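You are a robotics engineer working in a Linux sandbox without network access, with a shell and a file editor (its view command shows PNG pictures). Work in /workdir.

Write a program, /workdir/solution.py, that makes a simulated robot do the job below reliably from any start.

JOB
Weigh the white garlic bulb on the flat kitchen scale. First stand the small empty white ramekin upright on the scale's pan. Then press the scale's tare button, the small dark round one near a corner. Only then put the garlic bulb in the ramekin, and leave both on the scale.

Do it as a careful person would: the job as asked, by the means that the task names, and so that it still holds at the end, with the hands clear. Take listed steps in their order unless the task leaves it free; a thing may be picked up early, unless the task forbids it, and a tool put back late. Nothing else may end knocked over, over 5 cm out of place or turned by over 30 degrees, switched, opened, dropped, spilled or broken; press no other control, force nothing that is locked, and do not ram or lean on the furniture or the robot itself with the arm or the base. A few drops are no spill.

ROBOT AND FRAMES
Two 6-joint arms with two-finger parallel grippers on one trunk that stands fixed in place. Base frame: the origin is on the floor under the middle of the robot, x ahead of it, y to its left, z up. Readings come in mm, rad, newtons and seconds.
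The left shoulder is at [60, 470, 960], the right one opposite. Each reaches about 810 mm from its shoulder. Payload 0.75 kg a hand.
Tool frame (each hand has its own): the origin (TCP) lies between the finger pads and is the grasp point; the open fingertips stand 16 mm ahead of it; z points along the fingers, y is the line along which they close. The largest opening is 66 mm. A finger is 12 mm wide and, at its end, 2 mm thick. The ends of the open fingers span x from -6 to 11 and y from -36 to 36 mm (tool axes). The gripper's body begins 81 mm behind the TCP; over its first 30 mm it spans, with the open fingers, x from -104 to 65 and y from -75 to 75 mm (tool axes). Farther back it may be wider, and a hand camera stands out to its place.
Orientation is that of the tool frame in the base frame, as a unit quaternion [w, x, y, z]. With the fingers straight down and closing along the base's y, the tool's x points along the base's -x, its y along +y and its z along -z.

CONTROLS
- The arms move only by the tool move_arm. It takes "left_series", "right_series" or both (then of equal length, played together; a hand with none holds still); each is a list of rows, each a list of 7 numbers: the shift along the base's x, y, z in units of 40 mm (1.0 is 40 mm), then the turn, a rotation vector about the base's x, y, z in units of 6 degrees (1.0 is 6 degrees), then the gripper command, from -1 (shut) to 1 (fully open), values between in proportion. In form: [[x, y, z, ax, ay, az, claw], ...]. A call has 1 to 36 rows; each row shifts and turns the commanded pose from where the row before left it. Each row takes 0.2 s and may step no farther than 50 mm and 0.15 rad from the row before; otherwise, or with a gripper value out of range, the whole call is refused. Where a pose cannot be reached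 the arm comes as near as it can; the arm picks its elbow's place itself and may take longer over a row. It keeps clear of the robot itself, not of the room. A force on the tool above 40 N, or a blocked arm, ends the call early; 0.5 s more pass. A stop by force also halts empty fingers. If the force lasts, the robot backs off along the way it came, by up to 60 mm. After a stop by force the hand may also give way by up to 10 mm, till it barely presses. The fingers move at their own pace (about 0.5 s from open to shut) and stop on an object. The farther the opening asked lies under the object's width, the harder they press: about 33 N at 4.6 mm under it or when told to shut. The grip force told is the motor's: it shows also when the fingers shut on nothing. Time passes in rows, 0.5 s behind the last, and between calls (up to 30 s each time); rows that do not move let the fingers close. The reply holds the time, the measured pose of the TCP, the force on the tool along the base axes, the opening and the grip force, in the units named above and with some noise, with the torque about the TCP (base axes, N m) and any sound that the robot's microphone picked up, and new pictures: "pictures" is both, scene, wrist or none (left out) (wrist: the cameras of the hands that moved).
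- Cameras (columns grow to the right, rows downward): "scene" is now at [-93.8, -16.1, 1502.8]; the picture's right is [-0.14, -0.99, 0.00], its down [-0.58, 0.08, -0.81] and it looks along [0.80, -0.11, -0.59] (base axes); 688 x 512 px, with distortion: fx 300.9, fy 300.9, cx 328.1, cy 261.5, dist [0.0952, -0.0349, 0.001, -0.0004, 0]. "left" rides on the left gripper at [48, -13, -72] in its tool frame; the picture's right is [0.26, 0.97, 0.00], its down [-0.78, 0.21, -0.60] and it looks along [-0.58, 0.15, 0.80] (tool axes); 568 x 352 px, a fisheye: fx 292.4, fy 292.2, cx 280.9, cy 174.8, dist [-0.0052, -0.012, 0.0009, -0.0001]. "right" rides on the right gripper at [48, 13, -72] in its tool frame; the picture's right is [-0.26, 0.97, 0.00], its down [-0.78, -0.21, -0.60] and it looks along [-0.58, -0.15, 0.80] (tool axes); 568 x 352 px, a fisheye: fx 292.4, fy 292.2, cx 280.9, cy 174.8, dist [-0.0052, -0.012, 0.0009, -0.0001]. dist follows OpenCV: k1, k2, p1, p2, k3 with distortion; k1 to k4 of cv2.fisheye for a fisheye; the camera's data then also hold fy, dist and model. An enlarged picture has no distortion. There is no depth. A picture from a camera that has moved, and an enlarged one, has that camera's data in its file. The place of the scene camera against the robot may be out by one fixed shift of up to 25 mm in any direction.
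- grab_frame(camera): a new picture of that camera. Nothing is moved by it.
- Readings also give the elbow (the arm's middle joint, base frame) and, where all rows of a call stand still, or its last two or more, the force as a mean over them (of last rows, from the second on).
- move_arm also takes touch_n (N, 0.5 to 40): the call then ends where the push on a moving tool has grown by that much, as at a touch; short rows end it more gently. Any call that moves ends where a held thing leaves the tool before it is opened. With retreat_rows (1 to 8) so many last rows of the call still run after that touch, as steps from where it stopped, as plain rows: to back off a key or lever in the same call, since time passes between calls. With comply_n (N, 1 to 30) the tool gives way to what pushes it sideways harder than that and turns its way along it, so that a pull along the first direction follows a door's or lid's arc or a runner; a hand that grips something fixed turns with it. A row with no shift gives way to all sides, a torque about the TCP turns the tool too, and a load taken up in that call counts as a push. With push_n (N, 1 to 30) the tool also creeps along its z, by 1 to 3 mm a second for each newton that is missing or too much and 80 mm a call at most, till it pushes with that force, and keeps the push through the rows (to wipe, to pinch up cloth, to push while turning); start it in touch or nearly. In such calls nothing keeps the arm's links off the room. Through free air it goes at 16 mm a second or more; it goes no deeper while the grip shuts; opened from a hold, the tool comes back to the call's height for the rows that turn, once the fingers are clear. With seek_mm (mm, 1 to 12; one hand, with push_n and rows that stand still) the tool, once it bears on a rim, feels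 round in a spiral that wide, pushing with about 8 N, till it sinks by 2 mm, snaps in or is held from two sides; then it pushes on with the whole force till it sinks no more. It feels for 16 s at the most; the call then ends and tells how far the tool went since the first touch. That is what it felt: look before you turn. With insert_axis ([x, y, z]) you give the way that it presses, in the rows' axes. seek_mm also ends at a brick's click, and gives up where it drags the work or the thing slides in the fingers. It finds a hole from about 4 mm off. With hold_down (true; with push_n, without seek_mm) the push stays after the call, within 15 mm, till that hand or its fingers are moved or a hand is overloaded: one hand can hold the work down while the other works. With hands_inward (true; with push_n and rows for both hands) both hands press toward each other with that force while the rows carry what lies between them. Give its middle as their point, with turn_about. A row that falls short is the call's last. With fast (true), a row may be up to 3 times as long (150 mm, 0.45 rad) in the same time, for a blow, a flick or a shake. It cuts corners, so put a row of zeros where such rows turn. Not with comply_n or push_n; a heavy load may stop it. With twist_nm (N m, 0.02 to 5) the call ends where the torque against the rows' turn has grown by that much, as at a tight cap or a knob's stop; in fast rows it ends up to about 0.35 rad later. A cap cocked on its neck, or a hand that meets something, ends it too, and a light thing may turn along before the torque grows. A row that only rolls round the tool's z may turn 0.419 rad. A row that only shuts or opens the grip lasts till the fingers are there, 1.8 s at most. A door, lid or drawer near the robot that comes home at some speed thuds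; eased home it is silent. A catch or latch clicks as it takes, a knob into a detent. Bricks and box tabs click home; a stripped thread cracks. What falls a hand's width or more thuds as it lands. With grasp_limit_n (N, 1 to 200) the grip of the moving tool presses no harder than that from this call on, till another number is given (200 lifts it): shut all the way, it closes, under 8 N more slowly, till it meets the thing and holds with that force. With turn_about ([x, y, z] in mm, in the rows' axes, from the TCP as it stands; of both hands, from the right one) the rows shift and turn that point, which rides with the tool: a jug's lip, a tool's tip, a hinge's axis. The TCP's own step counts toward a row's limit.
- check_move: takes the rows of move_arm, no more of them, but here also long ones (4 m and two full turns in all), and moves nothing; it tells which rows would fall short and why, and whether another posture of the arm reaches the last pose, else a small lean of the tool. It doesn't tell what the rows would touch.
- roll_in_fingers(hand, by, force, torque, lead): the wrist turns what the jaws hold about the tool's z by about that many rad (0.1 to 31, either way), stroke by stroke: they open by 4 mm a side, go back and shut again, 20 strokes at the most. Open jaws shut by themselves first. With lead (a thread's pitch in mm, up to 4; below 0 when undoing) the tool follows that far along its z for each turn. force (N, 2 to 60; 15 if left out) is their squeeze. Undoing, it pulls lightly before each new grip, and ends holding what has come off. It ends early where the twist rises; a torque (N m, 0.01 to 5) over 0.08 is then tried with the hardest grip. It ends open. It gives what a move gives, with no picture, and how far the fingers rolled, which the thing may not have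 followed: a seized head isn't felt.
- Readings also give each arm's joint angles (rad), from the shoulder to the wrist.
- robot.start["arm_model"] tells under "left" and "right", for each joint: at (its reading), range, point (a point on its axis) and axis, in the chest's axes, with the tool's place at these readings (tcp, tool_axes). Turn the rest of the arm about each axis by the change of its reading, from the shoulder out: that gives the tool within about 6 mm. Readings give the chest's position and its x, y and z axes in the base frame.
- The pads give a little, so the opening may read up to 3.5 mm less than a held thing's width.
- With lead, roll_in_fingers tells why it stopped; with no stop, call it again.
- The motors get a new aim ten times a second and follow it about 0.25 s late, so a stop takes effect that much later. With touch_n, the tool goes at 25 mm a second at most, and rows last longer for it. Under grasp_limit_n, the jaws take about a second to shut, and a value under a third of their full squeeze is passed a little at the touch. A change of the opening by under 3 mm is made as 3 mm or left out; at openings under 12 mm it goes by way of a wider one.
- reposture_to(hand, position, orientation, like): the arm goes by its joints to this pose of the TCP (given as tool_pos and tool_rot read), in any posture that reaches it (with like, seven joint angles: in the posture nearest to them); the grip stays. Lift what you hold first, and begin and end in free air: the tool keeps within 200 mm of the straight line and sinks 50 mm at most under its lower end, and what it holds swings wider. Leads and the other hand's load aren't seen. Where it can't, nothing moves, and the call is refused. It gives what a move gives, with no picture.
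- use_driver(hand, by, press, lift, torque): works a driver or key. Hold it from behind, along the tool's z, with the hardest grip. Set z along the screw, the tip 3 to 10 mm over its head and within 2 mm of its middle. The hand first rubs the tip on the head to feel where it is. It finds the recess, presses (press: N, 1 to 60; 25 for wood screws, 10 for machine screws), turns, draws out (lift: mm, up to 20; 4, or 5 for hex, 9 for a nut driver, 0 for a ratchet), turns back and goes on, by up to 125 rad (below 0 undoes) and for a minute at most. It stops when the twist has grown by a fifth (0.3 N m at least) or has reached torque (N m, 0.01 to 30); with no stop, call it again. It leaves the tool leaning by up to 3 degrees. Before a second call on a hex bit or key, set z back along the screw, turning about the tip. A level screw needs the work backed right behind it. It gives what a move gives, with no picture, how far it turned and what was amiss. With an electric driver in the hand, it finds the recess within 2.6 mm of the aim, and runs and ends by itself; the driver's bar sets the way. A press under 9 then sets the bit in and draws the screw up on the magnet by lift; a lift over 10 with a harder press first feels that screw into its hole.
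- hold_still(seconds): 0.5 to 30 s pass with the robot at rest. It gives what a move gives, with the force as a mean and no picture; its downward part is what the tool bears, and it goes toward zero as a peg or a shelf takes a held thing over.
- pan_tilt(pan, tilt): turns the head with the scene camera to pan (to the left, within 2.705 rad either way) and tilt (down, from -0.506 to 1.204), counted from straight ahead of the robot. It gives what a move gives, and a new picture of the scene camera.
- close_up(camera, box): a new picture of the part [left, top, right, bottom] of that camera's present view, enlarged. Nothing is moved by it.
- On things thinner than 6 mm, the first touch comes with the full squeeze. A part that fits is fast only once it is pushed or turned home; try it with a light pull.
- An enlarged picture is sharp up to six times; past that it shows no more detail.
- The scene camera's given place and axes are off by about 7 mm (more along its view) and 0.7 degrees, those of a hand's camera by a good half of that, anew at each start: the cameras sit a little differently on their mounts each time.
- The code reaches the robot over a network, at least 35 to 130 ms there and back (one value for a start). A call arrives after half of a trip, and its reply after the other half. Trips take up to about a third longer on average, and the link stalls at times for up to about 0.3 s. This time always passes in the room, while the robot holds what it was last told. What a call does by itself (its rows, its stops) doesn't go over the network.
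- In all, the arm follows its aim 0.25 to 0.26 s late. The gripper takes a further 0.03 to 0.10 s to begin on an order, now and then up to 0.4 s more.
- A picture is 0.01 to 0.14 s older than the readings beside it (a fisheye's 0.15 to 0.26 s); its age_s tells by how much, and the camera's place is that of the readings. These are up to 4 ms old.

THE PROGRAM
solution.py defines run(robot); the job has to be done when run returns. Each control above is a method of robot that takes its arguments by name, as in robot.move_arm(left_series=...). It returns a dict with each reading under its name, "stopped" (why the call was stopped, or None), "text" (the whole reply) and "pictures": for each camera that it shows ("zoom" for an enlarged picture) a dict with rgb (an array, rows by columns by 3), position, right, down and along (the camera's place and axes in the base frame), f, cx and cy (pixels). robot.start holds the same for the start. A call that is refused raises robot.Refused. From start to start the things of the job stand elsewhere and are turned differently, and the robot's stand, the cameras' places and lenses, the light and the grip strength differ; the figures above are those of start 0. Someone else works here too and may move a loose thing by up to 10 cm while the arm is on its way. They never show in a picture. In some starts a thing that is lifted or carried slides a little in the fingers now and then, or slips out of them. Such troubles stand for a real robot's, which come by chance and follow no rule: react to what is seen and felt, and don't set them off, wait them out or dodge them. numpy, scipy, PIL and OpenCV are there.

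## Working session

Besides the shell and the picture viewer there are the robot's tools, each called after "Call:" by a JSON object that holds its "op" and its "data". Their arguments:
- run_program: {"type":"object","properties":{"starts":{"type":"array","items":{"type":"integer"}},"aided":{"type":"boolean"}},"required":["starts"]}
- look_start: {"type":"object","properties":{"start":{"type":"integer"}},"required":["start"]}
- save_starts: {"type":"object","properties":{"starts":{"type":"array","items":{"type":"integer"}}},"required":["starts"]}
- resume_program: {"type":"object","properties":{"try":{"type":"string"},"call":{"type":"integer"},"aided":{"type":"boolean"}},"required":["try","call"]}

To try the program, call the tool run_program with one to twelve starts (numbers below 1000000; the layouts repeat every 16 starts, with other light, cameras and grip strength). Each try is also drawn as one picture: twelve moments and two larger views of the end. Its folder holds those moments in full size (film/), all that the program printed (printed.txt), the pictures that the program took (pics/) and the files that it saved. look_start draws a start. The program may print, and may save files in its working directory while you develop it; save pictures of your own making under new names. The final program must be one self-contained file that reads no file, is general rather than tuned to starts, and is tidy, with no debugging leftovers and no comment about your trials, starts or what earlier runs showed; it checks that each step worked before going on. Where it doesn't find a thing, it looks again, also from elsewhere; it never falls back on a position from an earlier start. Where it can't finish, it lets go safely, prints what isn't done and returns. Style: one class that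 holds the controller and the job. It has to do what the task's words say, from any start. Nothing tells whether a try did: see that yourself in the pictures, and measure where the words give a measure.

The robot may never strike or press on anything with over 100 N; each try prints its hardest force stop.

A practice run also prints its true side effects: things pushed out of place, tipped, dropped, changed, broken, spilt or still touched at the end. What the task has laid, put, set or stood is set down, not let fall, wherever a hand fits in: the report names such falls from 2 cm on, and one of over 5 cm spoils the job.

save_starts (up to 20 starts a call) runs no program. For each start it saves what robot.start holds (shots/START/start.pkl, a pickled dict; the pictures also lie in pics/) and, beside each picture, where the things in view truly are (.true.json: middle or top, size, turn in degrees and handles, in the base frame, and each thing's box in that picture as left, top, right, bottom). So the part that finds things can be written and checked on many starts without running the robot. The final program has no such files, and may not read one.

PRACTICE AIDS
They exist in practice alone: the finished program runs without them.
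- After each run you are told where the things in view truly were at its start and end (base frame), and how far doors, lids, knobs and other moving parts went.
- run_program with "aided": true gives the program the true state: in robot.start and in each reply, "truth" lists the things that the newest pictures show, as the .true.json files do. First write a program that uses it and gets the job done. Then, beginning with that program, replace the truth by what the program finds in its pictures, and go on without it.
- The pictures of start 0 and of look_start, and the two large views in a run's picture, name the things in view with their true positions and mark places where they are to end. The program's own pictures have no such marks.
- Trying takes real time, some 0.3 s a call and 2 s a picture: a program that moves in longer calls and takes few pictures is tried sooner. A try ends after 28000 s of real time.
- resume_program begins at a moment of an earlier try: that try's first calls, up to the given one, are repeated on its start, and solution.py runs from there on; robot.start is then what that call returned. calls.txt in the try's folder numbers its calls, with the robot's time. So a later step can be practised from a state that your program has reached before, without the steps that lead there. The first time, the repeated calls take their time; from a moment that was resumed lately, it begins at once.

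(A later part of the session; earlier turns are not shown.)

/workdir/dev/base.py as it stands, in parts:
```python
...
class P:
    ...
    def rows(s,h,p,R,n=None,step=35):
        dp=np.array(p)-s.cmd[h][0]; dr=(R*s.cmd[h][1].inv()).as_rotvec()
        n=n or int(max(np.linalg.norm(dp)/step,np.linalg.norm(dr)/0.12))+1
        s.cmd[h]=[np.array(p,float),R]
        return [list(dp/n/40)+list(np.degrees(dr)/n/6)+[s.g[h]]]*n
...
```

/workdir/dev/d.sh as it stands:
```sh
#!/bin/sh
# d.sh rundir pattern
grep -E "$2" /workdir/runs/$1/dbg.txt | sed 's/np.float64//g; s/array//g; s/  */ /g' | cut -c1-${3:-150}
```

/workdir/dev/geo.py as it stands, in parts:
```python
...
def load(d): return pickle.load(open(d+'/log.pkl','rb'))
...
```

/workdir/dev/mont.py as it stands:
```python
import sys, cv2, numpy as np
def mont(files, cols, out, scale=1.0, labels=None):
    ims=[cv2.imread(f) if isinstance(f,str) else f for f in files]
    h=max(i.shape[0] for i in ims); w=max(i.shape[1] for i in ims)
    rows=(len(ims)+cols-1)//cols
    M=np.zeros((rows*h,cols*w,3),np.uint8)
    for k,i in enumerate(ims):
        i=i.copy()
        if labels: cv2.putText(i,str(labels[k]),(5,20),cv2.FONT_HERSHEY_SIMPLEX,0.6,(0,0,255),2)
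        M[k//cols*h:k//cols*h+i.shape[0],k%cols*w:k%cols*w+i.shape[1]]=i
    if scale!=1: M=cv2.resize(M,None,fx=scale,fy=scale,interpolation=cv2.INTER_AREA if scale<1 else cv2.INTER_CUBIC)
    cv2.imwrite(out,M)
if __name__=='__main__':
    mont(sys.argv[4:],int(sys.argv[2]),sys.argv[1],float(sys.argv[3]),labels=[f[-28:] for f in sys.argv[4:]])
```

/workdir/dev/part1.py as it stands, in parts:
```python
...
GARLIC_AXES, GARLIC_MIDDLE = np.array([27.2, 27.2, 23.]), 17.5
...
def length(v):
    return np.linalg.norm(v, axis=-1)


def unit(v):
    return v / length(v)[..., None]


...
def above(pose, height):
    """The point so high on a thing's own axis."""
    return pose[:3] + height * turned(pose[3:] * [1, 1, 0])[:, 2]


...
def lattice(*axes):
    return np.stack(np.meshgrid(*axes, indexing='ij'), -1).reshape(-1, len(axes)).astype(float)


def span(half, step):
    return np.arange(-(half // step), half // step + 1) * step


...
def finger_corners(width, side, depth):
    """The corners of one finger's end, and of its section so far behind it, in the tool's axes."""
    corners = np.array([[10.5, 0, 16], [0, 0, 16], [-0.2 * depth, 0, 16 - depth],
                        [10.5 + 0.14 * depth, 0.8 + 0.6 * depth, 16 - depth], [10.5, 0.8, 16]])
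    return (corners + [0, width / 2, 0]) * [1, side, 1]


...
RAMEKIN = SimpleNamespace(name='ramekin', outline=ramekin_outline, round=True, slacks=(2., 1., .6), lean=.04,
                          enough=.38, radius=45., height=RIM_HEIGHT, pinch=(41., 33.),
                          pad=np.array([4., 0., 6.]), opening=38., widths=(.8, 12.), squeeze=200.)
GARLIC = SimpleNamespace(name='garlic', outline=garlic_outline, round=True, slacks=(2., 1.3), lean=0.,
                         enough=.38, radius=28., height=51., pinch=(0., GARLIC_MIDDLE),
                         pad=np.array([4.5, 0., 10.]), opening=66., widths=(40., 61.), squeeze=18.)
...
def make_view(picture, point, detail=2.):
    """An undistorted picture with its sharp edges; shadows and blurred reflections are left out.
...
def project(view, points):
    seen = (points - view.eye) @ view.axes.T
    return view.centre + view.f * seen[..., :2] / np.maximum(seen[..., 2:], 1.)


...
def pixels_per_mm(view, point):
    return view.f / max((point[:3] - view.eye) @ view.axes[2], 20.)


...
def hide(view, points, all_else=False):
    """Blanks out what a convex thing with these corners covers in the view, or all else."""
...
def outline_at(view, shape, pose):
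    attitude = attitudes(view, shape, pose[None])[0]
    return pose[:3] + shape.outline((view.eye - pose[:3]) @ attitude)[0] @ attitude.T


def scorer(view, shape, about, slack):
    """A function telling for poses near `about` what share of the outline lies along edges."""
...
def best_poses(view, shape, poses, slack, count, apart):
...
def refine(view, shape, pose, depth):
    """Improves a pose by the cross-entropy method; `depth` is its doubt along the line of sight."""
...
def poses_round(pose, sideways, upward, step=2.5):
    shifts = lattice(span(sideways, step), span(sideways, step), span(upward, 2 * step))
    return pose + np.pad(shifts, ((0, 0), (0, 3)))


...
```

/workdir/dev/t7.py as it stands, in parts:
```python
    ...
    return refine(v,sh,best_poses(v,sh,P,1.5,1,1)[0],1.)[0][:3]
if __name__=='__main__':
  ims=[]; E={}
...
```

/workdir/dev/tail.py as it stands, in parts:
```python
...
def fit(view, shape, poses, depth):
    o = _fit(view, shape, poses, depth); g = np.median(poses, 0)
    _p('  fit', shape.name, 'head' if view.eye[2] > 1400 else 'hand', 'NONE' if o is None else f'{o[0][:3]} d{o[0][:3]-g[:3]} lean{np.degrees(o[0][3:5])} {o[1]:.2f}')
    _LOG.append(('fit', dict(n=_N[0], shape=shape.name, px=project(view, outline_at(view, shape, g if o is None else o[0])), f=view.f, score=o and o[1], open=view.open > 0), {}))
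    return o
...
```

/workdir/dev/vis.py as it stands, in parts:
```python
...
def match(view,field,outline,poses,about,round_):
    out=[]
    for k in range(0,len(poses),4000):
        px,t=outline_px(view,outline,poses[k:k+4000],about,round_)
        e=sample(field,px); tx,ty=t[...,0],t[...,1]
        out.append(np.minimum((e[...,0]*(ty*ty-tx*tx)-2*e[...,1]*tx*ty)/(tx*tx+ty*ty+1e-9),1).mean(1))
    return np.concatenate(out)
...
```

```bash
cd /workdir; dev/d.sh 011_start37 'SURV|PLAN.*(left|right)|fit ramekin hand|PICK' 125 | head -34;  python3 dev/vf.py 4 0.6 011_start35:14,16,18,39 011_start37:41,43,58,60 011_start35:138,140,142,143
```

```text
7 SURVEY t 4.6 [421.4 80.4 905.9 0. -0. 0. ] [ 370.2 -159.3 905.9] [ 461. -293.1 905.9] False 1786
7 PLAN ramekin [([ 370.2, -159.3, 905.9]), ([380. , -90. , 905.9])] ('right', (2.4), 1, [(45, 10), (50, 10)])
7 PLAN ramekin [([380. , -90. , 905.9]), ([398.4, 80.3, 923.9])] ('left', (25.7), -1, [(-75, 30), (-49, 30)])
11 fit ramekin hand [ 366.9 -172.8 891.3] d[ -3.3 -13.4 -14.6] lean[ 0.6 -0.2] 0.60
14 fit ramekin hand [ 365.1 -173.6 899. ] d[-1.8 -0.8 7.7] lean[ 0.8 -0.3] 0.53
16 fit ramekin hand [ 365.2 -173.3 898.9] d[ 0.1 0.3 -0.1] lean[ 1.2 -0.3] 0.48
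18 fit ramekin hand [ 365.3 -172.8 897.7] d[ 0.1 0.5 -1.2] lean[ 1.1 -0.4] 0.45
21 PICKED [ -4.7 -13.5 -8.3] 5.8 33.1
34 SURVEY t 34.8 [421.5 80.6 905.7 -0. -0. 0. ] [377.8 -88.2 905.7] [ 461.1 -293.3 905.7] False 1810
34 PLAN ramekin [([377.8, -88.2, 905.7]), ([398.5, 80.5, 923.7])] ('left', (25.3), -1, [(-75, 30), (-49, 30)])
38 fit ramekin hand [374.4 -92.9 900.3] d[-3.4 -4.7 -5.4] lean[ 2.2 -0.2] 0.75
41 fit ramekin hand [373.3 -98.3 898.2] d[-1.1 -5.4 -2.1] lean[ 1.3 -0.2] 0.71
43 fit ramekin hand NONE
50 SURVEY t 52.5 [420.9 80.4 906.4 0. 0. 0. ] [ 362.7 -179.7 906.4] [ 460.6 -293. 906.4] False 1774
50 PLAN ramekin [([ 362.7, -179.7, 906.4]), ([380. , -90. , 906.4])] ('right', (2.4), 1, [(44, 10), (50, 10)])
50 PLAN ramekin [([380. , -90. , 906.4]), ([397.9, 80.4, 924.4])] ('left', (25.8), -1, [(-75, 30), (-49, 30)])
53 fit ramekin hand [ 359.6 -192.7 892.2] d[ -3.1 -13. -14.2] lean[0.9 0.2] 0.60
56 fit ramekin hand [ 358.2 -193.5 897.6] d[-1.4 -0.7 5.4] lean[ 0.9 -0.3] 0.55
58 fit ramekin hand [ 357.8 -193.8 897.8] d[-0.4 -0.3 0.2] lean[ 1. -0.4] 0.47
60 fit ramekin hand NONE
67 SURVEY t 68.8 [421.3 80.4 906. -0. -0. 0. ] [ 363. -179.8 906. ] [ 460.9 -293. 906. ] False 1809
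67 PLAN ramekin [([ 363. , -179.8, 906. ]), ([380., -90., 906.])] ('right', (2.4), 1, [(44, 10), (50, 10)])
67 PLAN ramekin [([380., -90., 906.]), ([398.3, 80.3, 924. ])] ('left', (25.8), -1, [(-75, 30), (-49, 30)])
70 fit ramekin hand [ 359.5 -192.7 892.1] d[ -3.5 -12.9 -13.9] lean[0.5 0.2] 0.59
73 fit ramekin hand [ 358.8 -193.9 897.1] d[-0.7 -1.2 5. ] lean[ 0.6 -0.2] 0.56
75 fit ramekin hand [ 358. -193.8 897.5] d[-0.8 0.1 0.4] lean[ 0.6 -0.4] 0.46
77 fit ramekin hand [ 357.7 -193. 898.2] d[-0.3 0.8 0.6] lean[ 0.9 -0.4] 0.43
80 PICKED [ -5.6 -12.4 -7.9] 5.9 32.9
93 SURVEY t 96.8 [421.5 80.6 905.7 -0. -0. 0. ] [376.9 -85.7 905.7] [ 461.2 -293.2 905.7] False 1802
93 PLAN ramekin [([376.9, -85.7, 905.7]), ([398.5, 80.5, 923.7])] ('left', (25.0), -1, [(-75, 30), (-49, 30)])
96 fit ramekin hand [373.3 -90.7 900.5] d[-3.6 -5. -5.2] lean[2. 0.] 0.77
99 fit ramekin hand [374.2 -93. 898.9] d[ 0.9 -2.2 -1.6] lean[ 1.4 -0.7] 0.70
101 fit ramekin hand [376.6 -96.2 897.3] d[ 2.4 -3.3 -1.6] lean[-0.4 -2.4] 0.73
103 fit ramekin hand [375.8 -95.9 899.3] d[-0.8 0.3 2. ] lean[-0.5 -2.3] 0.74Traceback (most recent call last):
  File "/workdir/dev/vf.py", line 11, in <module>
    p=list(calls[n-1][2]['pictures'].values())[0]; im=cv2.imdecode(p['rgb'],1)[...,::-1].copy(); t=''
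      ~~~~~~~~~~~~~~~~~~~~~~~~~~~~~~~~~~~~~~~~^^^
IndexError: list index out of range
```

```bash
cd /workdir; sed -i "s/        p=list(calls\[n-1\]\[2\]\['pictures'\].values())\[0\];/        while not calls[n-1][2].get('pictures'): n+=1\n        p=list(calls[n-1][2]['pictures'].values())[0];/" dev/vf.py; python3 dev/vf.py 4 0.6 011_start35:14,16,18,39 011_start37:41,43,58,60 011_start35:138,140,142,143
```

```text
(no output)
```

View /workdir/dev/m1.png

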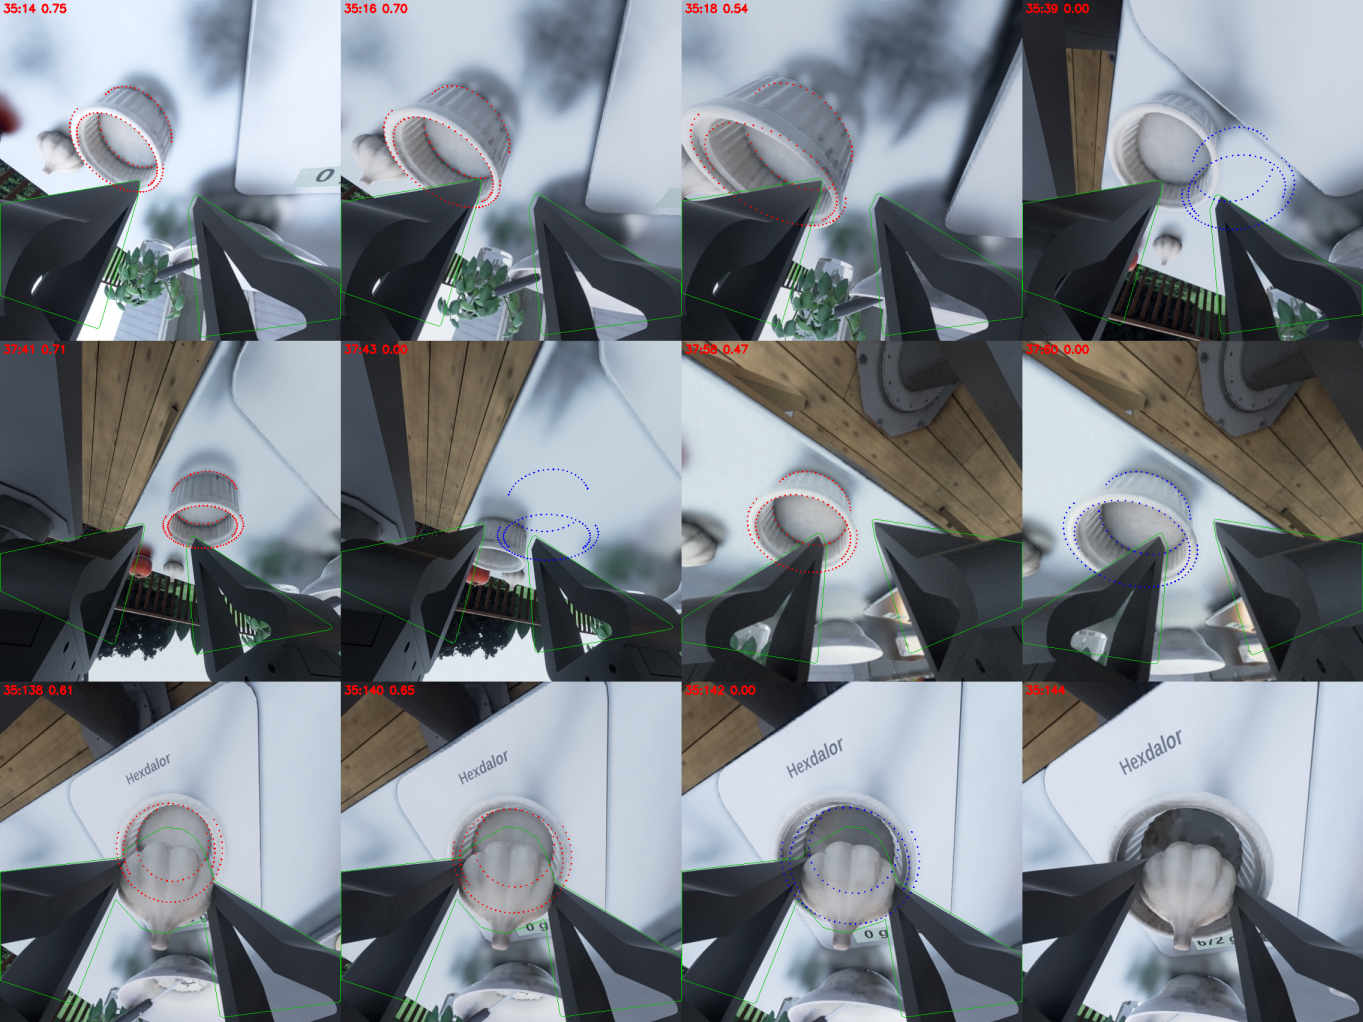

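```bash
cd /workdir; cat > dev/x.py <<'E'
import pickle,sys,numpy as np
st,log=pickle.load(open('/workdir/runs/011_start35/log.pkl','rb'))
calls=[e for e in log if e[0] not in('fit','joint')]
for n in (14,18,138):
    r=calls[n-1][2]; print({k:v for k,v in r['pictures']['zoom'].items() if k!='rgb'}); print([t for t in r['truth'] if t['name'] in('ramekin',)])
E
python3 dev/x.py; dev/d.sh 011_start35 '.' | grep -v 'fit.*head' | awk '$1>=120 && $1<=150' | cut -c1-125
```

```text
{'position': array([ 377.6,   75.2, 1051.5]), 'right': array([ 0.4049,  0.9084, -0.1041]), 'down': array([ 0.4841, -0.1164,  0.8672]), 'along': array([ 0.7757, -0.4016, -0.4868]), 'f': 237.6, 'cx': 276.8, 'cy': 361.1, 'age_s': 0.172}
[{'name': 'ramekin', 'centre': [444.0, -24.0, 923.0], 'size': [90.0, 88.0, 46.0], 'yaw': 58.0, 'tilt': 0, 'foot_top_z': [900.0, 946.0]}]
{'position': array([393.6,  52.6, 991.3]), 'right': array([ 0.3994,  0.911 , -0.1026]), 'down': array([ 0.4843, -0.1146,  0.8674]), 'along': array([ 0.7784, -0.3961, -0.4869]), 'f': 237.6, 'cx': 276.8, 'cy': 361.1, 'age_s': 0.186}
[{'name': 'ramekin', 'centre': [444.0, -24.0, 923.0], 'size': [90.0, 88.0, 46.0], 'yaw': 58.0, 'tilt': 0, 'foot_top_z': [900.0, 946.0]}]
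{'position': array([ 360.3,  194.7, 1079.5]), 'right': array([0.4631, 0.8863, 0.0023]), 'down': array([ 0.711 , -0.373 ,  0.5961]), 'along': array([ 0.5291, -0.2744, -0.8029]), 'f': 237.6, 'cx': 276.8, 'cy': 361.1, 'age_s': 0.194}
[{'name': 'ramekin', 'centre': [397.0, 170.0, 941.0], 'size': [90.0, 88.0, 46.0], 'yaw': 78.0, 'tilt': 0, 'foot_top_z': [918.0, 964.0]}]
120 SURVEY t 128.6 [420.2 163.2 902.8 -0. -0. -0. ] [398.2 164.6 920.8] [362.7 -0.1 902.8] False 1588
121 ink 28.5
121 PLAN garlic [([362.7, -0.1, 902.8]), ([398.2, 164.6, 928.1])] ('left', (3.0), 1, [(-57, 15), (-42, 0)])
122 mv l d [ 18.9 -426.5 -106.2] err [ 3.6 -0.6 -13.1] F [-10.7, 16.1, -7.1] w 65.9 z 1043.6
123 fingers 66.0 65.9
124 fit garlic hand [374.4 19. 902. ] d[11.7 19. -0.8] lean[ 0. -0.] 0.89
125 HOVER shift [11.7 19. -0.8]
126 mv l d [ 14.2 10. -36.1] err [-2.2 -0.7 -0.9] F [12.5, -19.8, 4.5] w 65.9 z 1006.7
127 fit garlic hand [370.9 18.1 895.2] d[-3.5 -0.8 -6.8] lean[-0. 0.] 0.81
128 mv l d [ 3.1 -7.1 -36.8] err [0.7 1.6 4. ] F [2.5, -1.3, 6.3] w 65.9 z 973.9
129 fit garlic hand [368.3 13.4 891.6] d[-2.6 -4.7 -3.6] lean[0. 0.] 0.73
130 mv l d [ 0.4 -12. -32.8] err [-2.1 1.7 -1.3] F [2.5, -0.7, 5.9] w 65.9 z 939.8
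131 fit garlic hand [365.2 9. 891.3] d[-3.1 -4.4 -0.3] lean[ 0. -0.] 0.67
132 mv l d [ 2.1 -10.9 -20.2] err [ 0.5 0.7 -1.7] F [-10.0, 15.6, -1.1] w 65.9 z 917.9
133 fingers 0.0 54.5
134 PICKED [ 2.4 9. -11.5] 54.5 17.0
135 mv l d [ 0. 0. 23.3] err [-0.8 0.7 -4.8] F [1.2, -0.6, -8.2] w 54.5 z 936.8
136 mv l d [ 37.5 164.2 68. ] err [ 1.6 -2.6 5.9] F [14.8, -12.1, 1.9] w 54.5 z 1010.7
137 mv l d [-1.6 2.6 -5.9] err [-0.1 0.6 2.3] F [14.7, -13.2, 4.1] w 54.5 z 1007.1
138 fit ramekin hand [407.2 178.5 909.3] d[6.6 4.8 0. ] lean[ 3.8 -8.1] 0.61
139 mv l d [ 0.3 1.2 -18.9] err [-1.1 0.3 2.2] F [12.9, -12.9, 4.5] w 54.5 z 990.4
140 fit ramekin hand [405.5 181.3 909.3] d[-1.7 2.8 -0. ] lean[ 5.1 -4. ] 0.65
141 mv l d [ 2.6 1.5 -15.9] err [ 0.1 0.3 -0.4] F [0.1, -1.7, 5.9] w 54.5 z 974.1
142 fit ramekin hand NONE
143 mv l d [ -0.1 -0.3 -17.6] err [-0.1 0. 6.3] F [0.4, -2.7, 12.6] w 54.5 z 962.8
144 TRUTH at release_in_ramekin [('r', [398.0, 174.0, 944.0]), ('g', [403.0, 171.0, 968.0])]
145 fingers 60.5 56.8
146 fingers 53.8 53.1
147 mv l d [-0. 0. 8.] err [-0.4 0.7 -4.1] F [-0.9, -0.5, -7.4] w 53.1 z 963.7
148 fingers 60.5 60.1
149 fingers 57.1 57.1
150 mv l d [-0.1 -0.2 90. ] err [ 2.9 -0.1 -4.1] F [-13.8, 11.4, -8.6] w 57.1 z 1053.2
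```

```bash
cd /workdir; cat > dev/ds.py <<'E'
"""dataset of hand looks from run logs"""
import pickle,glob,numpy as np,cv2,re,sys
def looks(pattern, shape='ramekin'):
    for d in sorted(glob.glob('/workdir/runs/'+pattern)):
        st,log=pickle.load(open(d+'/log.pkl','rb'))
        calls=[e for e in log if e[0] not in('fit','joint')]
        txt=open(d+'/dbg.txt').read().splitlines()
        cal={}
        for l in txt:
            m=re.match(r'(\d+) CAL (\w+) \[(.*)\]',l)
            if m: cal[m[2]]=np.array(m[3].split(),float)
            m=re.match(r'(\d+) +fit (.*) hand (.*)',l)
            if m and m[2]==shape:
                n=int(m[1]); _,k,r=calls[n-1]; h=k['camera']
                s=next(c[2] for c in calls[:n][::-1] if c[0]=='move_arm')
                v=[np.array(x.split(),float) for x in re.findall(r'\[(.*?)\]',m[3])]
                p=dict(r['pictures']['zoom']); p['rgb']=cv2.imdecode(p['rgb'],1)
                yield dict(run=d.split('/')[-1],n=n,hand=h,pic=p,state=s,cal=cal[h],truth=r.get('truth'),fit=(np.r_[v[0],np.radians(v[2]),0],float(m[3].split()[-1])) if v else None, guess=v[0]-v[1] if v else None)
E
cat > dev/x.py <<'E'
import sys; sys.path.insert(0,'/workdir/dev')
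from ds import *; from part1 import *
np.set_printoptions(suppress=True,precision=0,linewidth=200)
out={}
for L in looks('01[01]*'):
    if not L['fit'] or L['fit'][1]<.5: continue
    w,x,y,z=L['state'][L['hand']+'_tool_rot']; A=Rotation.from_quat([x,y,z,w]).as_matrix()
    e=np.degrees(L['fit'][0][3:])@A
    out.setdefault((L['run'][-2:],L['hand'][0]),[]).append(f"{L['n']}{'G' if L['state'][L['hand']+'_finger_force']>5 else ''}:({e[0]:.0f},{e[1]:.0f})")
for k,v in out.items(): print(*k,*v)
E
python3 dev/x.py
```

```text
32 r 11:(-2,-1) 14:(-2,-1) 26:(-3,1) 29:(-3,1) 31:(-4,0) 33:(-3,-1)
32 l 55:(2,-1) 58:(2,-2) 60:(-0,-3) 62:(1,-4) 142G:(4,-4) 144G:(3,-5) 146G:(9,-5)
33 l 12:(2,2) 15:(2,2) 17:(2,1) 107G:(3,-2)
34 l 11:(-3,5) 14:(-2,4) 16:(-2,3) 18:(-2,3) 99G:(-2,2) 101G:(-2,6)
35 l 11:(-8,1) 14:(-9,0) 16:(-8,-2) 18:(-5,-3) 34:(-4,6) 37:(-4,4) 49:(-7,0) 52:(-7,4) 54:(-6,4) 56:(-8,2) 138G:(-8,-3) 140G:(-6,0)
37 r 11:(-0,-1) 14:(-0,-1) 53:(-1,-0) 56:(-0,-1) 70:(-0,-0) 73:(-0,-1)
37 l 38:(-1,2) 41:(-0,1) 96:(-0,2) 99:(-1,1) 101:(-2,-1) 103:(-2,-1) 184G:(-3,-3) 186G:(0,-1)
38 l 11:(1,0) 14:(1,-2) 16:(1,-2) 18:(1,-2)
39 r 11:(2,2) 14:(1,1) 16:(1,0) 72G:(2,1)
```

```bash
cd /workdir; cat > dev/x.py <<'E'
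import pickle,sys,numpy as np
np.set_printoptions(suppress=True,precision=1,linewidth=200)
st,log=pickle.load(open('/workdir/runs/011_start35/log.pkl','rb'))
calls=[e for e in log if e[0] not in('fit','joint')]
k,r=calls[23][1:]
print(np.cumsum(np.array(k['left_series'])[:,:3]*40,0)[:9].T); print(calls[22][2]['left_tool_pos'],r['left_tool_pos'],r['left_ft_force'],r['left_width'],r['time_s'], r['text'][:300])
for n in (27,30): print([t for t in calls[n][2]['truth'] if t['name']=='ramekin'])
E
python3 dev/x.py; ls runs/011_start35/film
```

```text
[[ -5.4  -9.2 -13.  -15.8 -17.8 -20.7 -24.5 -28.3 -32. ]
 [ 18.7  36.5  54.3  64.3  73.3  90.1 107.9 125.7 143.5]
 [ -8.8  -9.1  -9.3   0.4  10.8  11.2  10.9  10.7  10.5]]
[469.9, 7.6, 950.6] [444.6, 107.7, 977.8] [-1.1, -0.5, 0.9] 0.0 26.2 time_s: 26.2
left_tool_pos: [444.6, 107.7, 977.8]
left_tool_rot: [0.206, 0.332, 0.917, -0.082]
left_ft_force: [-1.1, -0.5, 0.9]
left_torque: [-0.02, -0.11, -0.02]
left_width: 0.0
left_finger_force: 19.4
left_joint angles: [0.761, 0.316, 0.0, 1.485, -0.021, 0.894, 0.075]
left_elbow: [169.0, 366.0, 12
[{'name': 'ramekin', 'centre': [431.0, 39.0, 923.0], 'size': [90.0, 88.0, 46.0], 'yaw': 49.0, 'tilt': 0, 'foot_top_z': [900.0, 946.0]}]
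[{'name': 'ramekin', 'centre': [431.0, 39.0, 923.0], 'size': [90.0, 88.0, 46.0], 'yaw': 49.0, 'tilt': 0, 'foot_top_z': [900.0, 946.0]}]
00_0s.png
01_11s.png
02_22s.png
03_37s.png
04_49s.png
05_66s.png
06_78s.png
07_95s.png
08_109s.png
09_129s.png
10_143s.png
11_166s.png
```

```bash
cd /workdir; cat > dev/x.py <<'E'
import sys,time; sys.path.insert(0,'/workdir/dev')
from ds import *; from part1 import *; from mont import mont
np.set_printoptions(suppress=True,precision=1,linewidth=200)
def hv(L,point,garlic,detail=2.):
    w,x,y,z=L['state'][L['hand']+'_tool_rot']; A=Rotation.from_quat([x,y,z,w]).as_matrix(); tcp=np.array(L['state'][L['hand']+'_tool_pos'])
    v=make_view(L['pic'],point,detail); v.eye-=A@L['cal']
    for s in (1,-1): hide(v,tcp+finger_corners(L['state'][L['hand']+'_width'],s,65)@A.T)
    if garlic: hide(v,tcp+A@GARLIC.pad+1.15*GARLIC_AXES*unit(lattice(*[(-2,-1,1,2)]*3)))
    return v
def draw(v,pose,col=(255,0,0),im=None):
    if im is None:
        im=(cv2.cvtColor(v.lab,cv2.COLOR_LAB2RGB)*255).astype(np.uint8); im=cv2.resize(im,None,fx=2,fy=2)
    for q in project(v,outline_at(v,RAMEKIN,pose)): cv2.circle(im,(int((q[0]*2+.5)*16),int((q[1]*2+.5)*16)),22,col,-1,shift=4)
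    return im
def crop(v,pose,im,h=60):
    c=project(v,above(pose,35))*2; r=h*2*pixels_per_mm(v,above(pose,40)); M=np.array([[200/r,0,200-c[0]*200/r],[0,200/r,200-c[1]*200/r]])
    return cv2.warpAffine(im,M,(400,400))
def thorough(v,p0):
    best=[]
    for lx,ly in lattice(span(6,3),span(6,3)):
        p=p0.copy(); p[3:5]+=np.radians([lx,ly]); p[:3]+=above(p0,46)-above(p,46)
        P=poses_round(p,12,15,2.)
        s=scorer(v,RAMEKIN,p,1.5)(P); best.append((s.max(),P[s.argmax()]))
    best.sort(key=lambda b:-b[0])
    return max([refine(v,RAMEKIN,b[1],3.) for b in best[:6]],key=lambda f:f[1])
if __name__=='__main__':
    ims=[];lab=[]; last=None
    for L in looks('01[01]*'):
        g=L['state'][L['hand']+'_finger_force']>5
        p0=L['fit'][0] if L['fit'] else last; last=p0
        tcp=np.array(L['state'][L['hand']+'_tool_pos'])
        if not g and tcp[2]-p0[2]>70: continue
        if g and L['run'][-2:] in('32','33'): continue
        v=hv(L,p0,g); p,s=thorough(v,p0)
        print(L['run'][-2:],L['n'],'G' if g else '-',L['fit'] and L['fit'][1],'%.2f'%s,above(p,46)-above(p0,46),np.degrees(p[3:5]))
        if g or length(above(p,46)-above(p0,46))>3: ims.append(crop(v,p,draw(v,p,(255,0,0)))); lab.append(f"{L['run'][-2:]}:{L['n']} {s:.2f}")
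    mont(ims,6,'/workdir/dev/m1.png',.8,lab)
E
time python3 dev/x.py
```

```text
32 33 - 0.65 0.64 [-0.1 -0.1  0. ] [2.7 1.9]
32 62 - 0.63 0.63 [-0.1 -0.  -0.1] [-3.6  0.1]
33 19 - 0.49 0.53 [ 0.  -0.   0.2] [-2.4  2. ]
34 18 - 0.67 0.68 [ 0. -0.  0.] [3.3 0.5]
34 99 G 0.58 0.63 [  1.3   3.7 -30.1] [-0.4  9.8]
34 101 G 0.55 0.68 [  0.2  -0.7 -13.7] [3.7 4.9]
34 103 G None 0.82 [0.8 0.4 4.2] [-0.8  1.6]
35 18 - 0.54 0.57 [-1.3 -1.3  1.9] [ 5.8 -8.1]
35 56 - 0.53 0.53 [-2.6 -1.2 -5.2] [  4.8 -12.2]
35 138 G 0.61 0.61 [ 0.9 -2.  -1.5] [ 8.  -6.3]
35 140 G 0.65 0.63 [ -1.3  -2.3 -11. ] [ 5.  -6.1]
35 142 G None 0.76 [-3.9 -2.   3.3] [ 4.3 -5.8]
37 18 - 0.45 0.43 [-0.4  4.1 -5.6] [-3.6 -3.8]
37 60 - None 0.44 [ 0.2  4.7 -6.7] [-3.6 -3.6]
37 77 - 0.43 0.43 [-0.3  3.1 -5.7] [-2.4 -4. ]
37 103 - 0.74 0.75 [-0.1 -0.   0.1] [-0.5 -2.4]
37 184 G 0.53 0.65 [  1.3   2.8 -15.1] [-2.3 -6.5]
37 186 G 0.52 0.63 [ -0.2  -2.5 -14.5] [-1.7 -6.4]
37 188 G None 0.71 [-0.3 -0.5 -9.1] [-4.9 -7. ]
38 18 - 0.52 0.56 [-0.  -0.   0.1] [-1.9 -0. ]
38 99 G 0.4 0.56 [  0.1   0.2 -39. ] [-3.6  7.5]
38 101 G 0.48 0.57 [  1.1   1.9 -12.1] [-5.9  5.6]
38 103 G None 0.64 [-0.3  1.8 -4.7] [-3.7  1. ]
39 18 - 0.49 0.53 [-0.  -0.1 -0. ] [-1.3 -0.7]
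39 72 G 0.52 0.59 [ 0.3  0.3 -2.3] [-1.9 -0.2]
39 74 G 0.44 0.52 [ 0.4  0.5 -1.8] [-1.9 -0.2]
39 76 G 0.41 0.49 [ 0.3  1.1 -3. ] [-0.8 -0.3]
real	0m14.741s
user	0m14.816s
sys	0m0.772s
```

View /workdir/dev/m1.png

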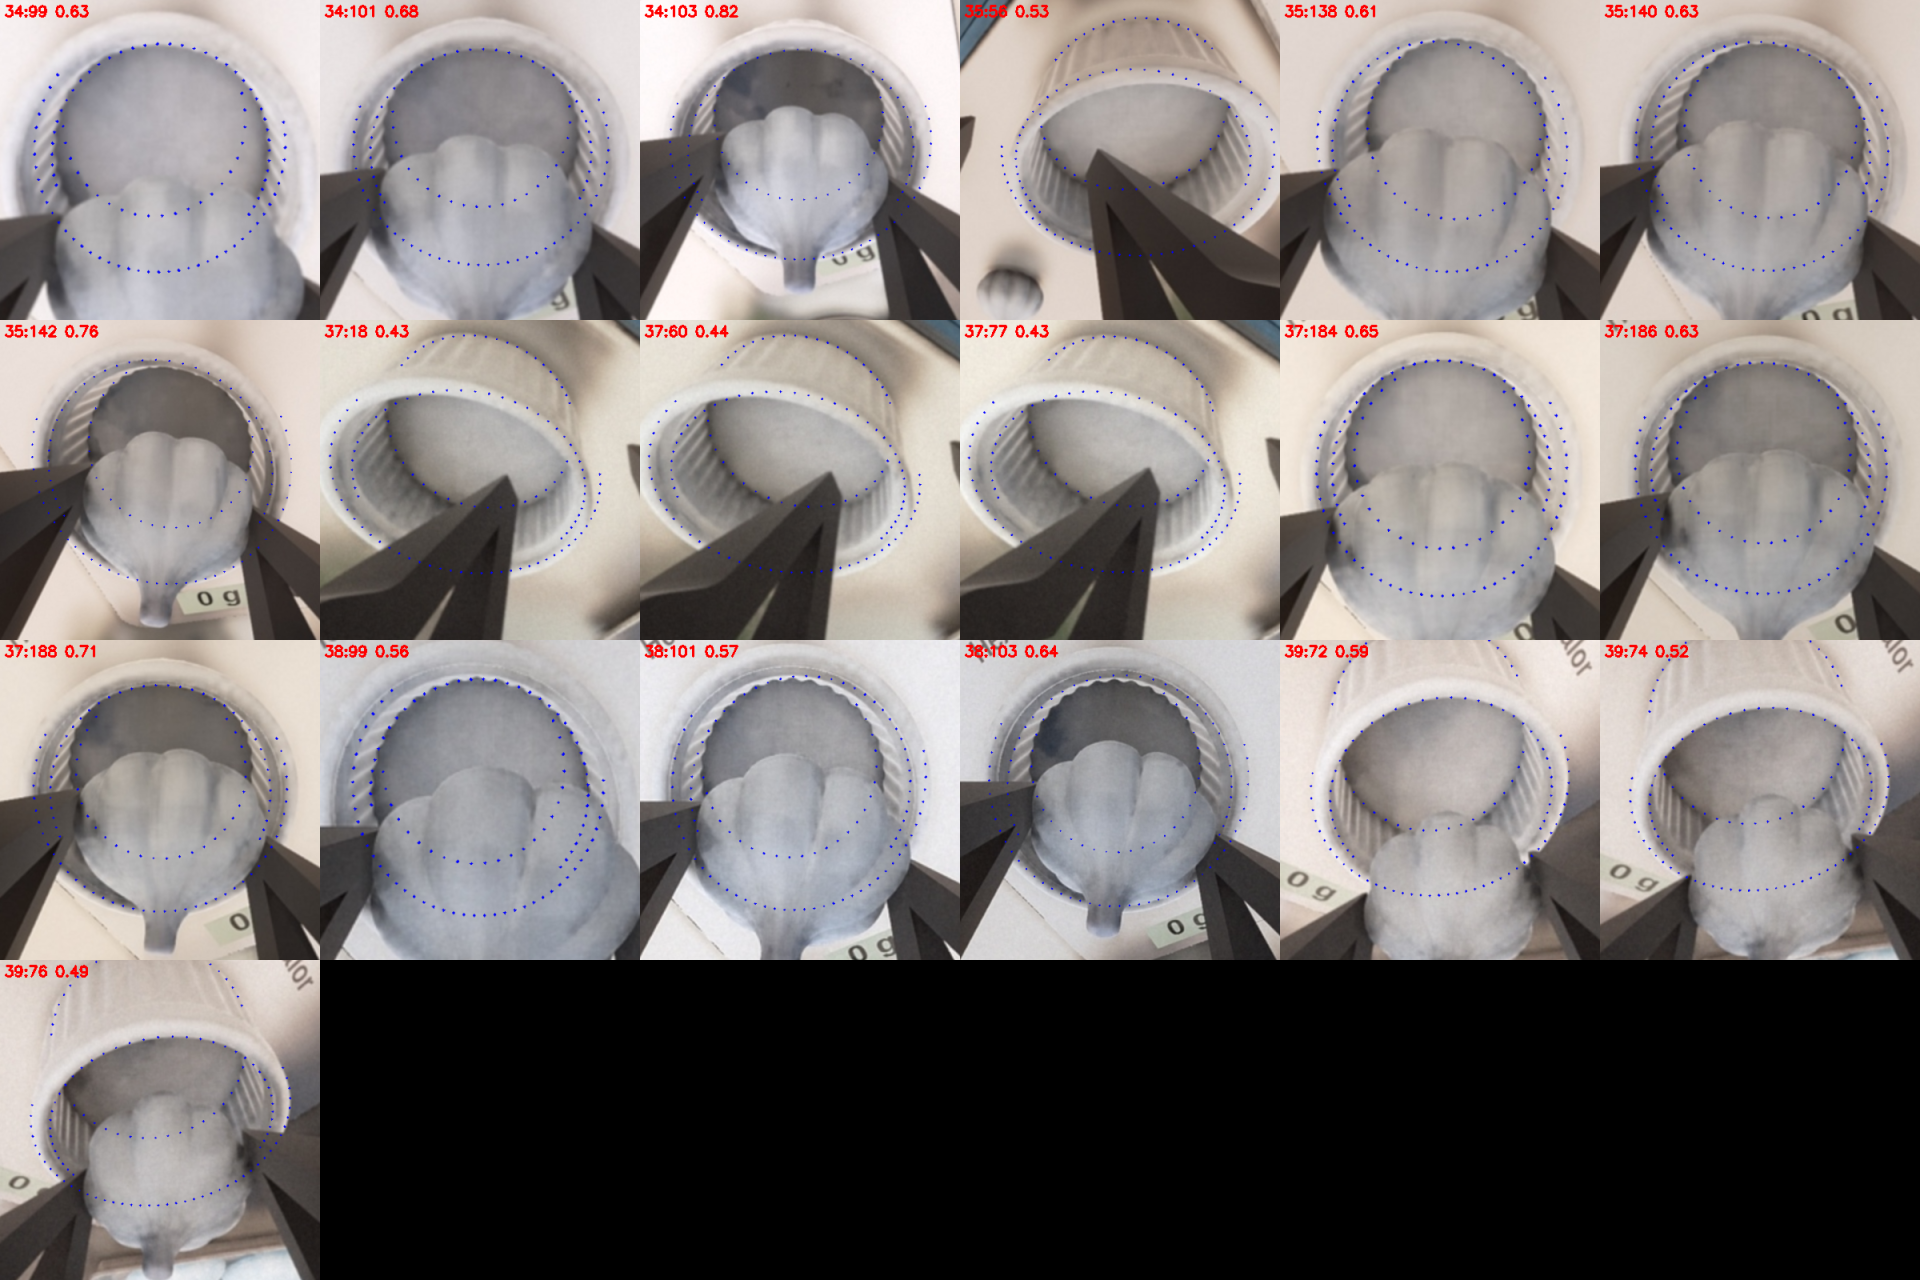

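```bash
cd /workdir; cp dev/x.py dev/hv.py; cat > dev/x.py <<'E'
import sys,time; sys.path.insert(0,'/workdir/dev')
from hv import *
last=None; rows=[]
for L in looks('01[01]*'):
    g=L['state'][L['hand']+'_finger_force']>5
    p0=L['fit'][0] if L['fit'] else last; last=p0
    tcp=np.array(L['state'][L['hand']+'_tool_pos'])
    if g and L['run'][-2:]!='39': continue
    if not L['fit'] and L['n']!=60: continue
    r=[]
    for det in (2.,1.5,1.1,.8):
        v=hv(L,p0,g,det); p,s=refine(v,RAMEKIN,p0,3.)
        f=fit(v,RAMEKIN,poses_round(p0+[4,-3,4,.03,-.03,0],15,10),3.)
        q=p0+[0,0,0,0,0,0]; false=max(refine(v,RAMEKIN,b,3.)[1] for b in best_poses(v,RAMEKIN,poses_round(q+[45,45,0,0,0,0],15,10),2.,2,7))
        r+=[s,false,length(above(p,40)-above(p0,40)),length(above(f[0],40)-above(p,40)) if f else 20]
    rows.append([tcp[2]-p0[2]]+r)
R=np.array(rows); np.set_printoptions(precision=2)
for name,m in (('near',R[:,0]<70),('mid',(R[:,0]>=70)&(R[:,0]<100)),('far',R[:,0]>=100)):
    print(name,m.sum())
    for k,det in enumerate((2,1.5,1.1,.8)):
        X=R[m][:,1+4*k:5+4*k]; print(' ',det,'score min/mean %.2f %.2f'%(X[:,0].min(),X[:,0].mean()),'false max %.2f'%X[:,1].max(),'dev %.1f %.1f'%(X[:,2].mean(),X[:,2].max()),'refit %.1f %.1f'%(X[:,3].mean(),X[:,3].max()))
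E
time python3 dev/x.py
```

```text
near 12
  2 score min/mean 0.42 0.56 false max 0.32 dev 2.3 7.9 refit 0.9 6.7
  1.5 score min/mean 0.48 0.56 false max 0.27 dev 2.1 8.1 refit 1.1 6.6
  1.1 score min/mean 0.52 0.59 false max 0.53 dev 1.5 8.4 refit 0.8 7.3
  0.8 score min/mean 0.53 0.61 false max 0.68 dev 1.5 5.2 refit 0.6 5.7
mid 15
  2 score min/mean 0.47 0.60 false max 0.91 dev 1.4 6.2 refit 0.4 2.3
  1.5 score min/mean 0.47 0.60 false max 0.94 dev 2.3 6.7 refit 0.6 3.5
  1.1 score min/mean 0.54 0.64 false max 0.96 dev 3.3 7.8 refit 1.1 9.0
  0.8 score min/mean 0.56 0.66 false max 0.95 dev 3.1 5.7 refit 1.1 7.0
far 30
  2 score min/mean 0.55 0.71 false max 0.57 dev 2.0 11.6 refit 1.3 11.7
  1.5 score min/mean 0.55 0.71 false max 0.57 dev 2.0 11.6 refit 1.3 11.7
  1.1 score min/mean 0.59 0.73 false max 0.49 dev 2.5 11.5 refit 0.5 6.4
  0.8 score min/mean 0.65 0.75 false max 0.57 dev 2.8 7.9 refit 0.6 7.6
real	1m1.186s
user	1m1.025s
sys	0m0.972s
```

```bash
cd /workdir; cat > dev/x.py <<'E'
import sys,time; sys.path.insert(0,'/workdir/dev')
from hv import *
last=None; ims=[];lab=[]
for L in looks('01[01]*'):
    g=L['state'][L['hand']+'_finger_force']>5
    if not L['fit'] or g: continue
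    p0=L['fit'][0]
    v=hv(L,p0,g,1.1); p,s=refine(v,RAMEKIN,p0,3.)
    f=max([refine(v,RAMEKIN,b,3.) for b in best_poses(v,RAMEKIN,poses_round(p0+[45,45,0,0,0,0],15,10),2.,2,7)],key=lambda f:f[1])
    dev=length(above(p,40)-above(p0,40))
    if f[1]>.45 or dev>6:
        im=draw(v,p); draw(v,p0,(0,255,0),im)
        if f[1]>.45: draw(v,f[0],(0,0,255),im)
        ims.append(crop(v,p,im,90 if f[1]>.45 else 60)[...,::-1]); lab.append(f"{L['run'][-2:]}:{L['n']} {s:.2f} {f[1]:.2f}"); print(lab[-1],p[:3],p0[:3],f[0][:3])
mont(ims,5,'/workdir/dev/m1.png',.9,lab)
E
python3 dev/x.py
```

```text
32:11 0.85 0.49 [501.7 -37.9 900.8] [501.1 -38.4 901.2] [532.3 -14.8 865.1]
32:14 0.78 0.48 [499.6 -41.9 897.7] [498.9 -42.  898.2] [540.8 -23.7 858.3]
34:14 0.66 0.19 [358.7 -52.7 880.4] [355.1 -44.6 890. ] [417.9   7.5 868.7]
35:34 0.79 0.20 [446.8  48.3 893.9] [443.9  50.6 900.6] [516.8 123.6 882.6]
37:14 0.59 0.18 [ 367.4 -173.4  891.4] [ 365.1 -173.6  899. ] [ 407.4 -108.6  909.3]
37:16 0.57 0.20 [ 367.  -174.2  893.2] [ 365.2 -173.3  898.9] [ 405.3 -102.9  902.9]
37:58 0.54 0.14 [ 360.3 -193.6  890.6] [ 357.8 -193.8  897.8] [ 391.9 -164.7  895.8]
37:73 0.61 0.16 [ 360.5 -193.5  891.2] [ 358.8 -193.9  897.1] [ 389.  -128.3  916.5]
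37:75 0.56 0.18 [ 360.  -193.5  891. ] [ 358.  -193.8  897.5] [ 395.  -129.7  912.9]
38:18 0.56 0.53 [433.7 -52.5 900.2] [433.8 -52.5 900.2] [503.7 -31.  895.7]
```

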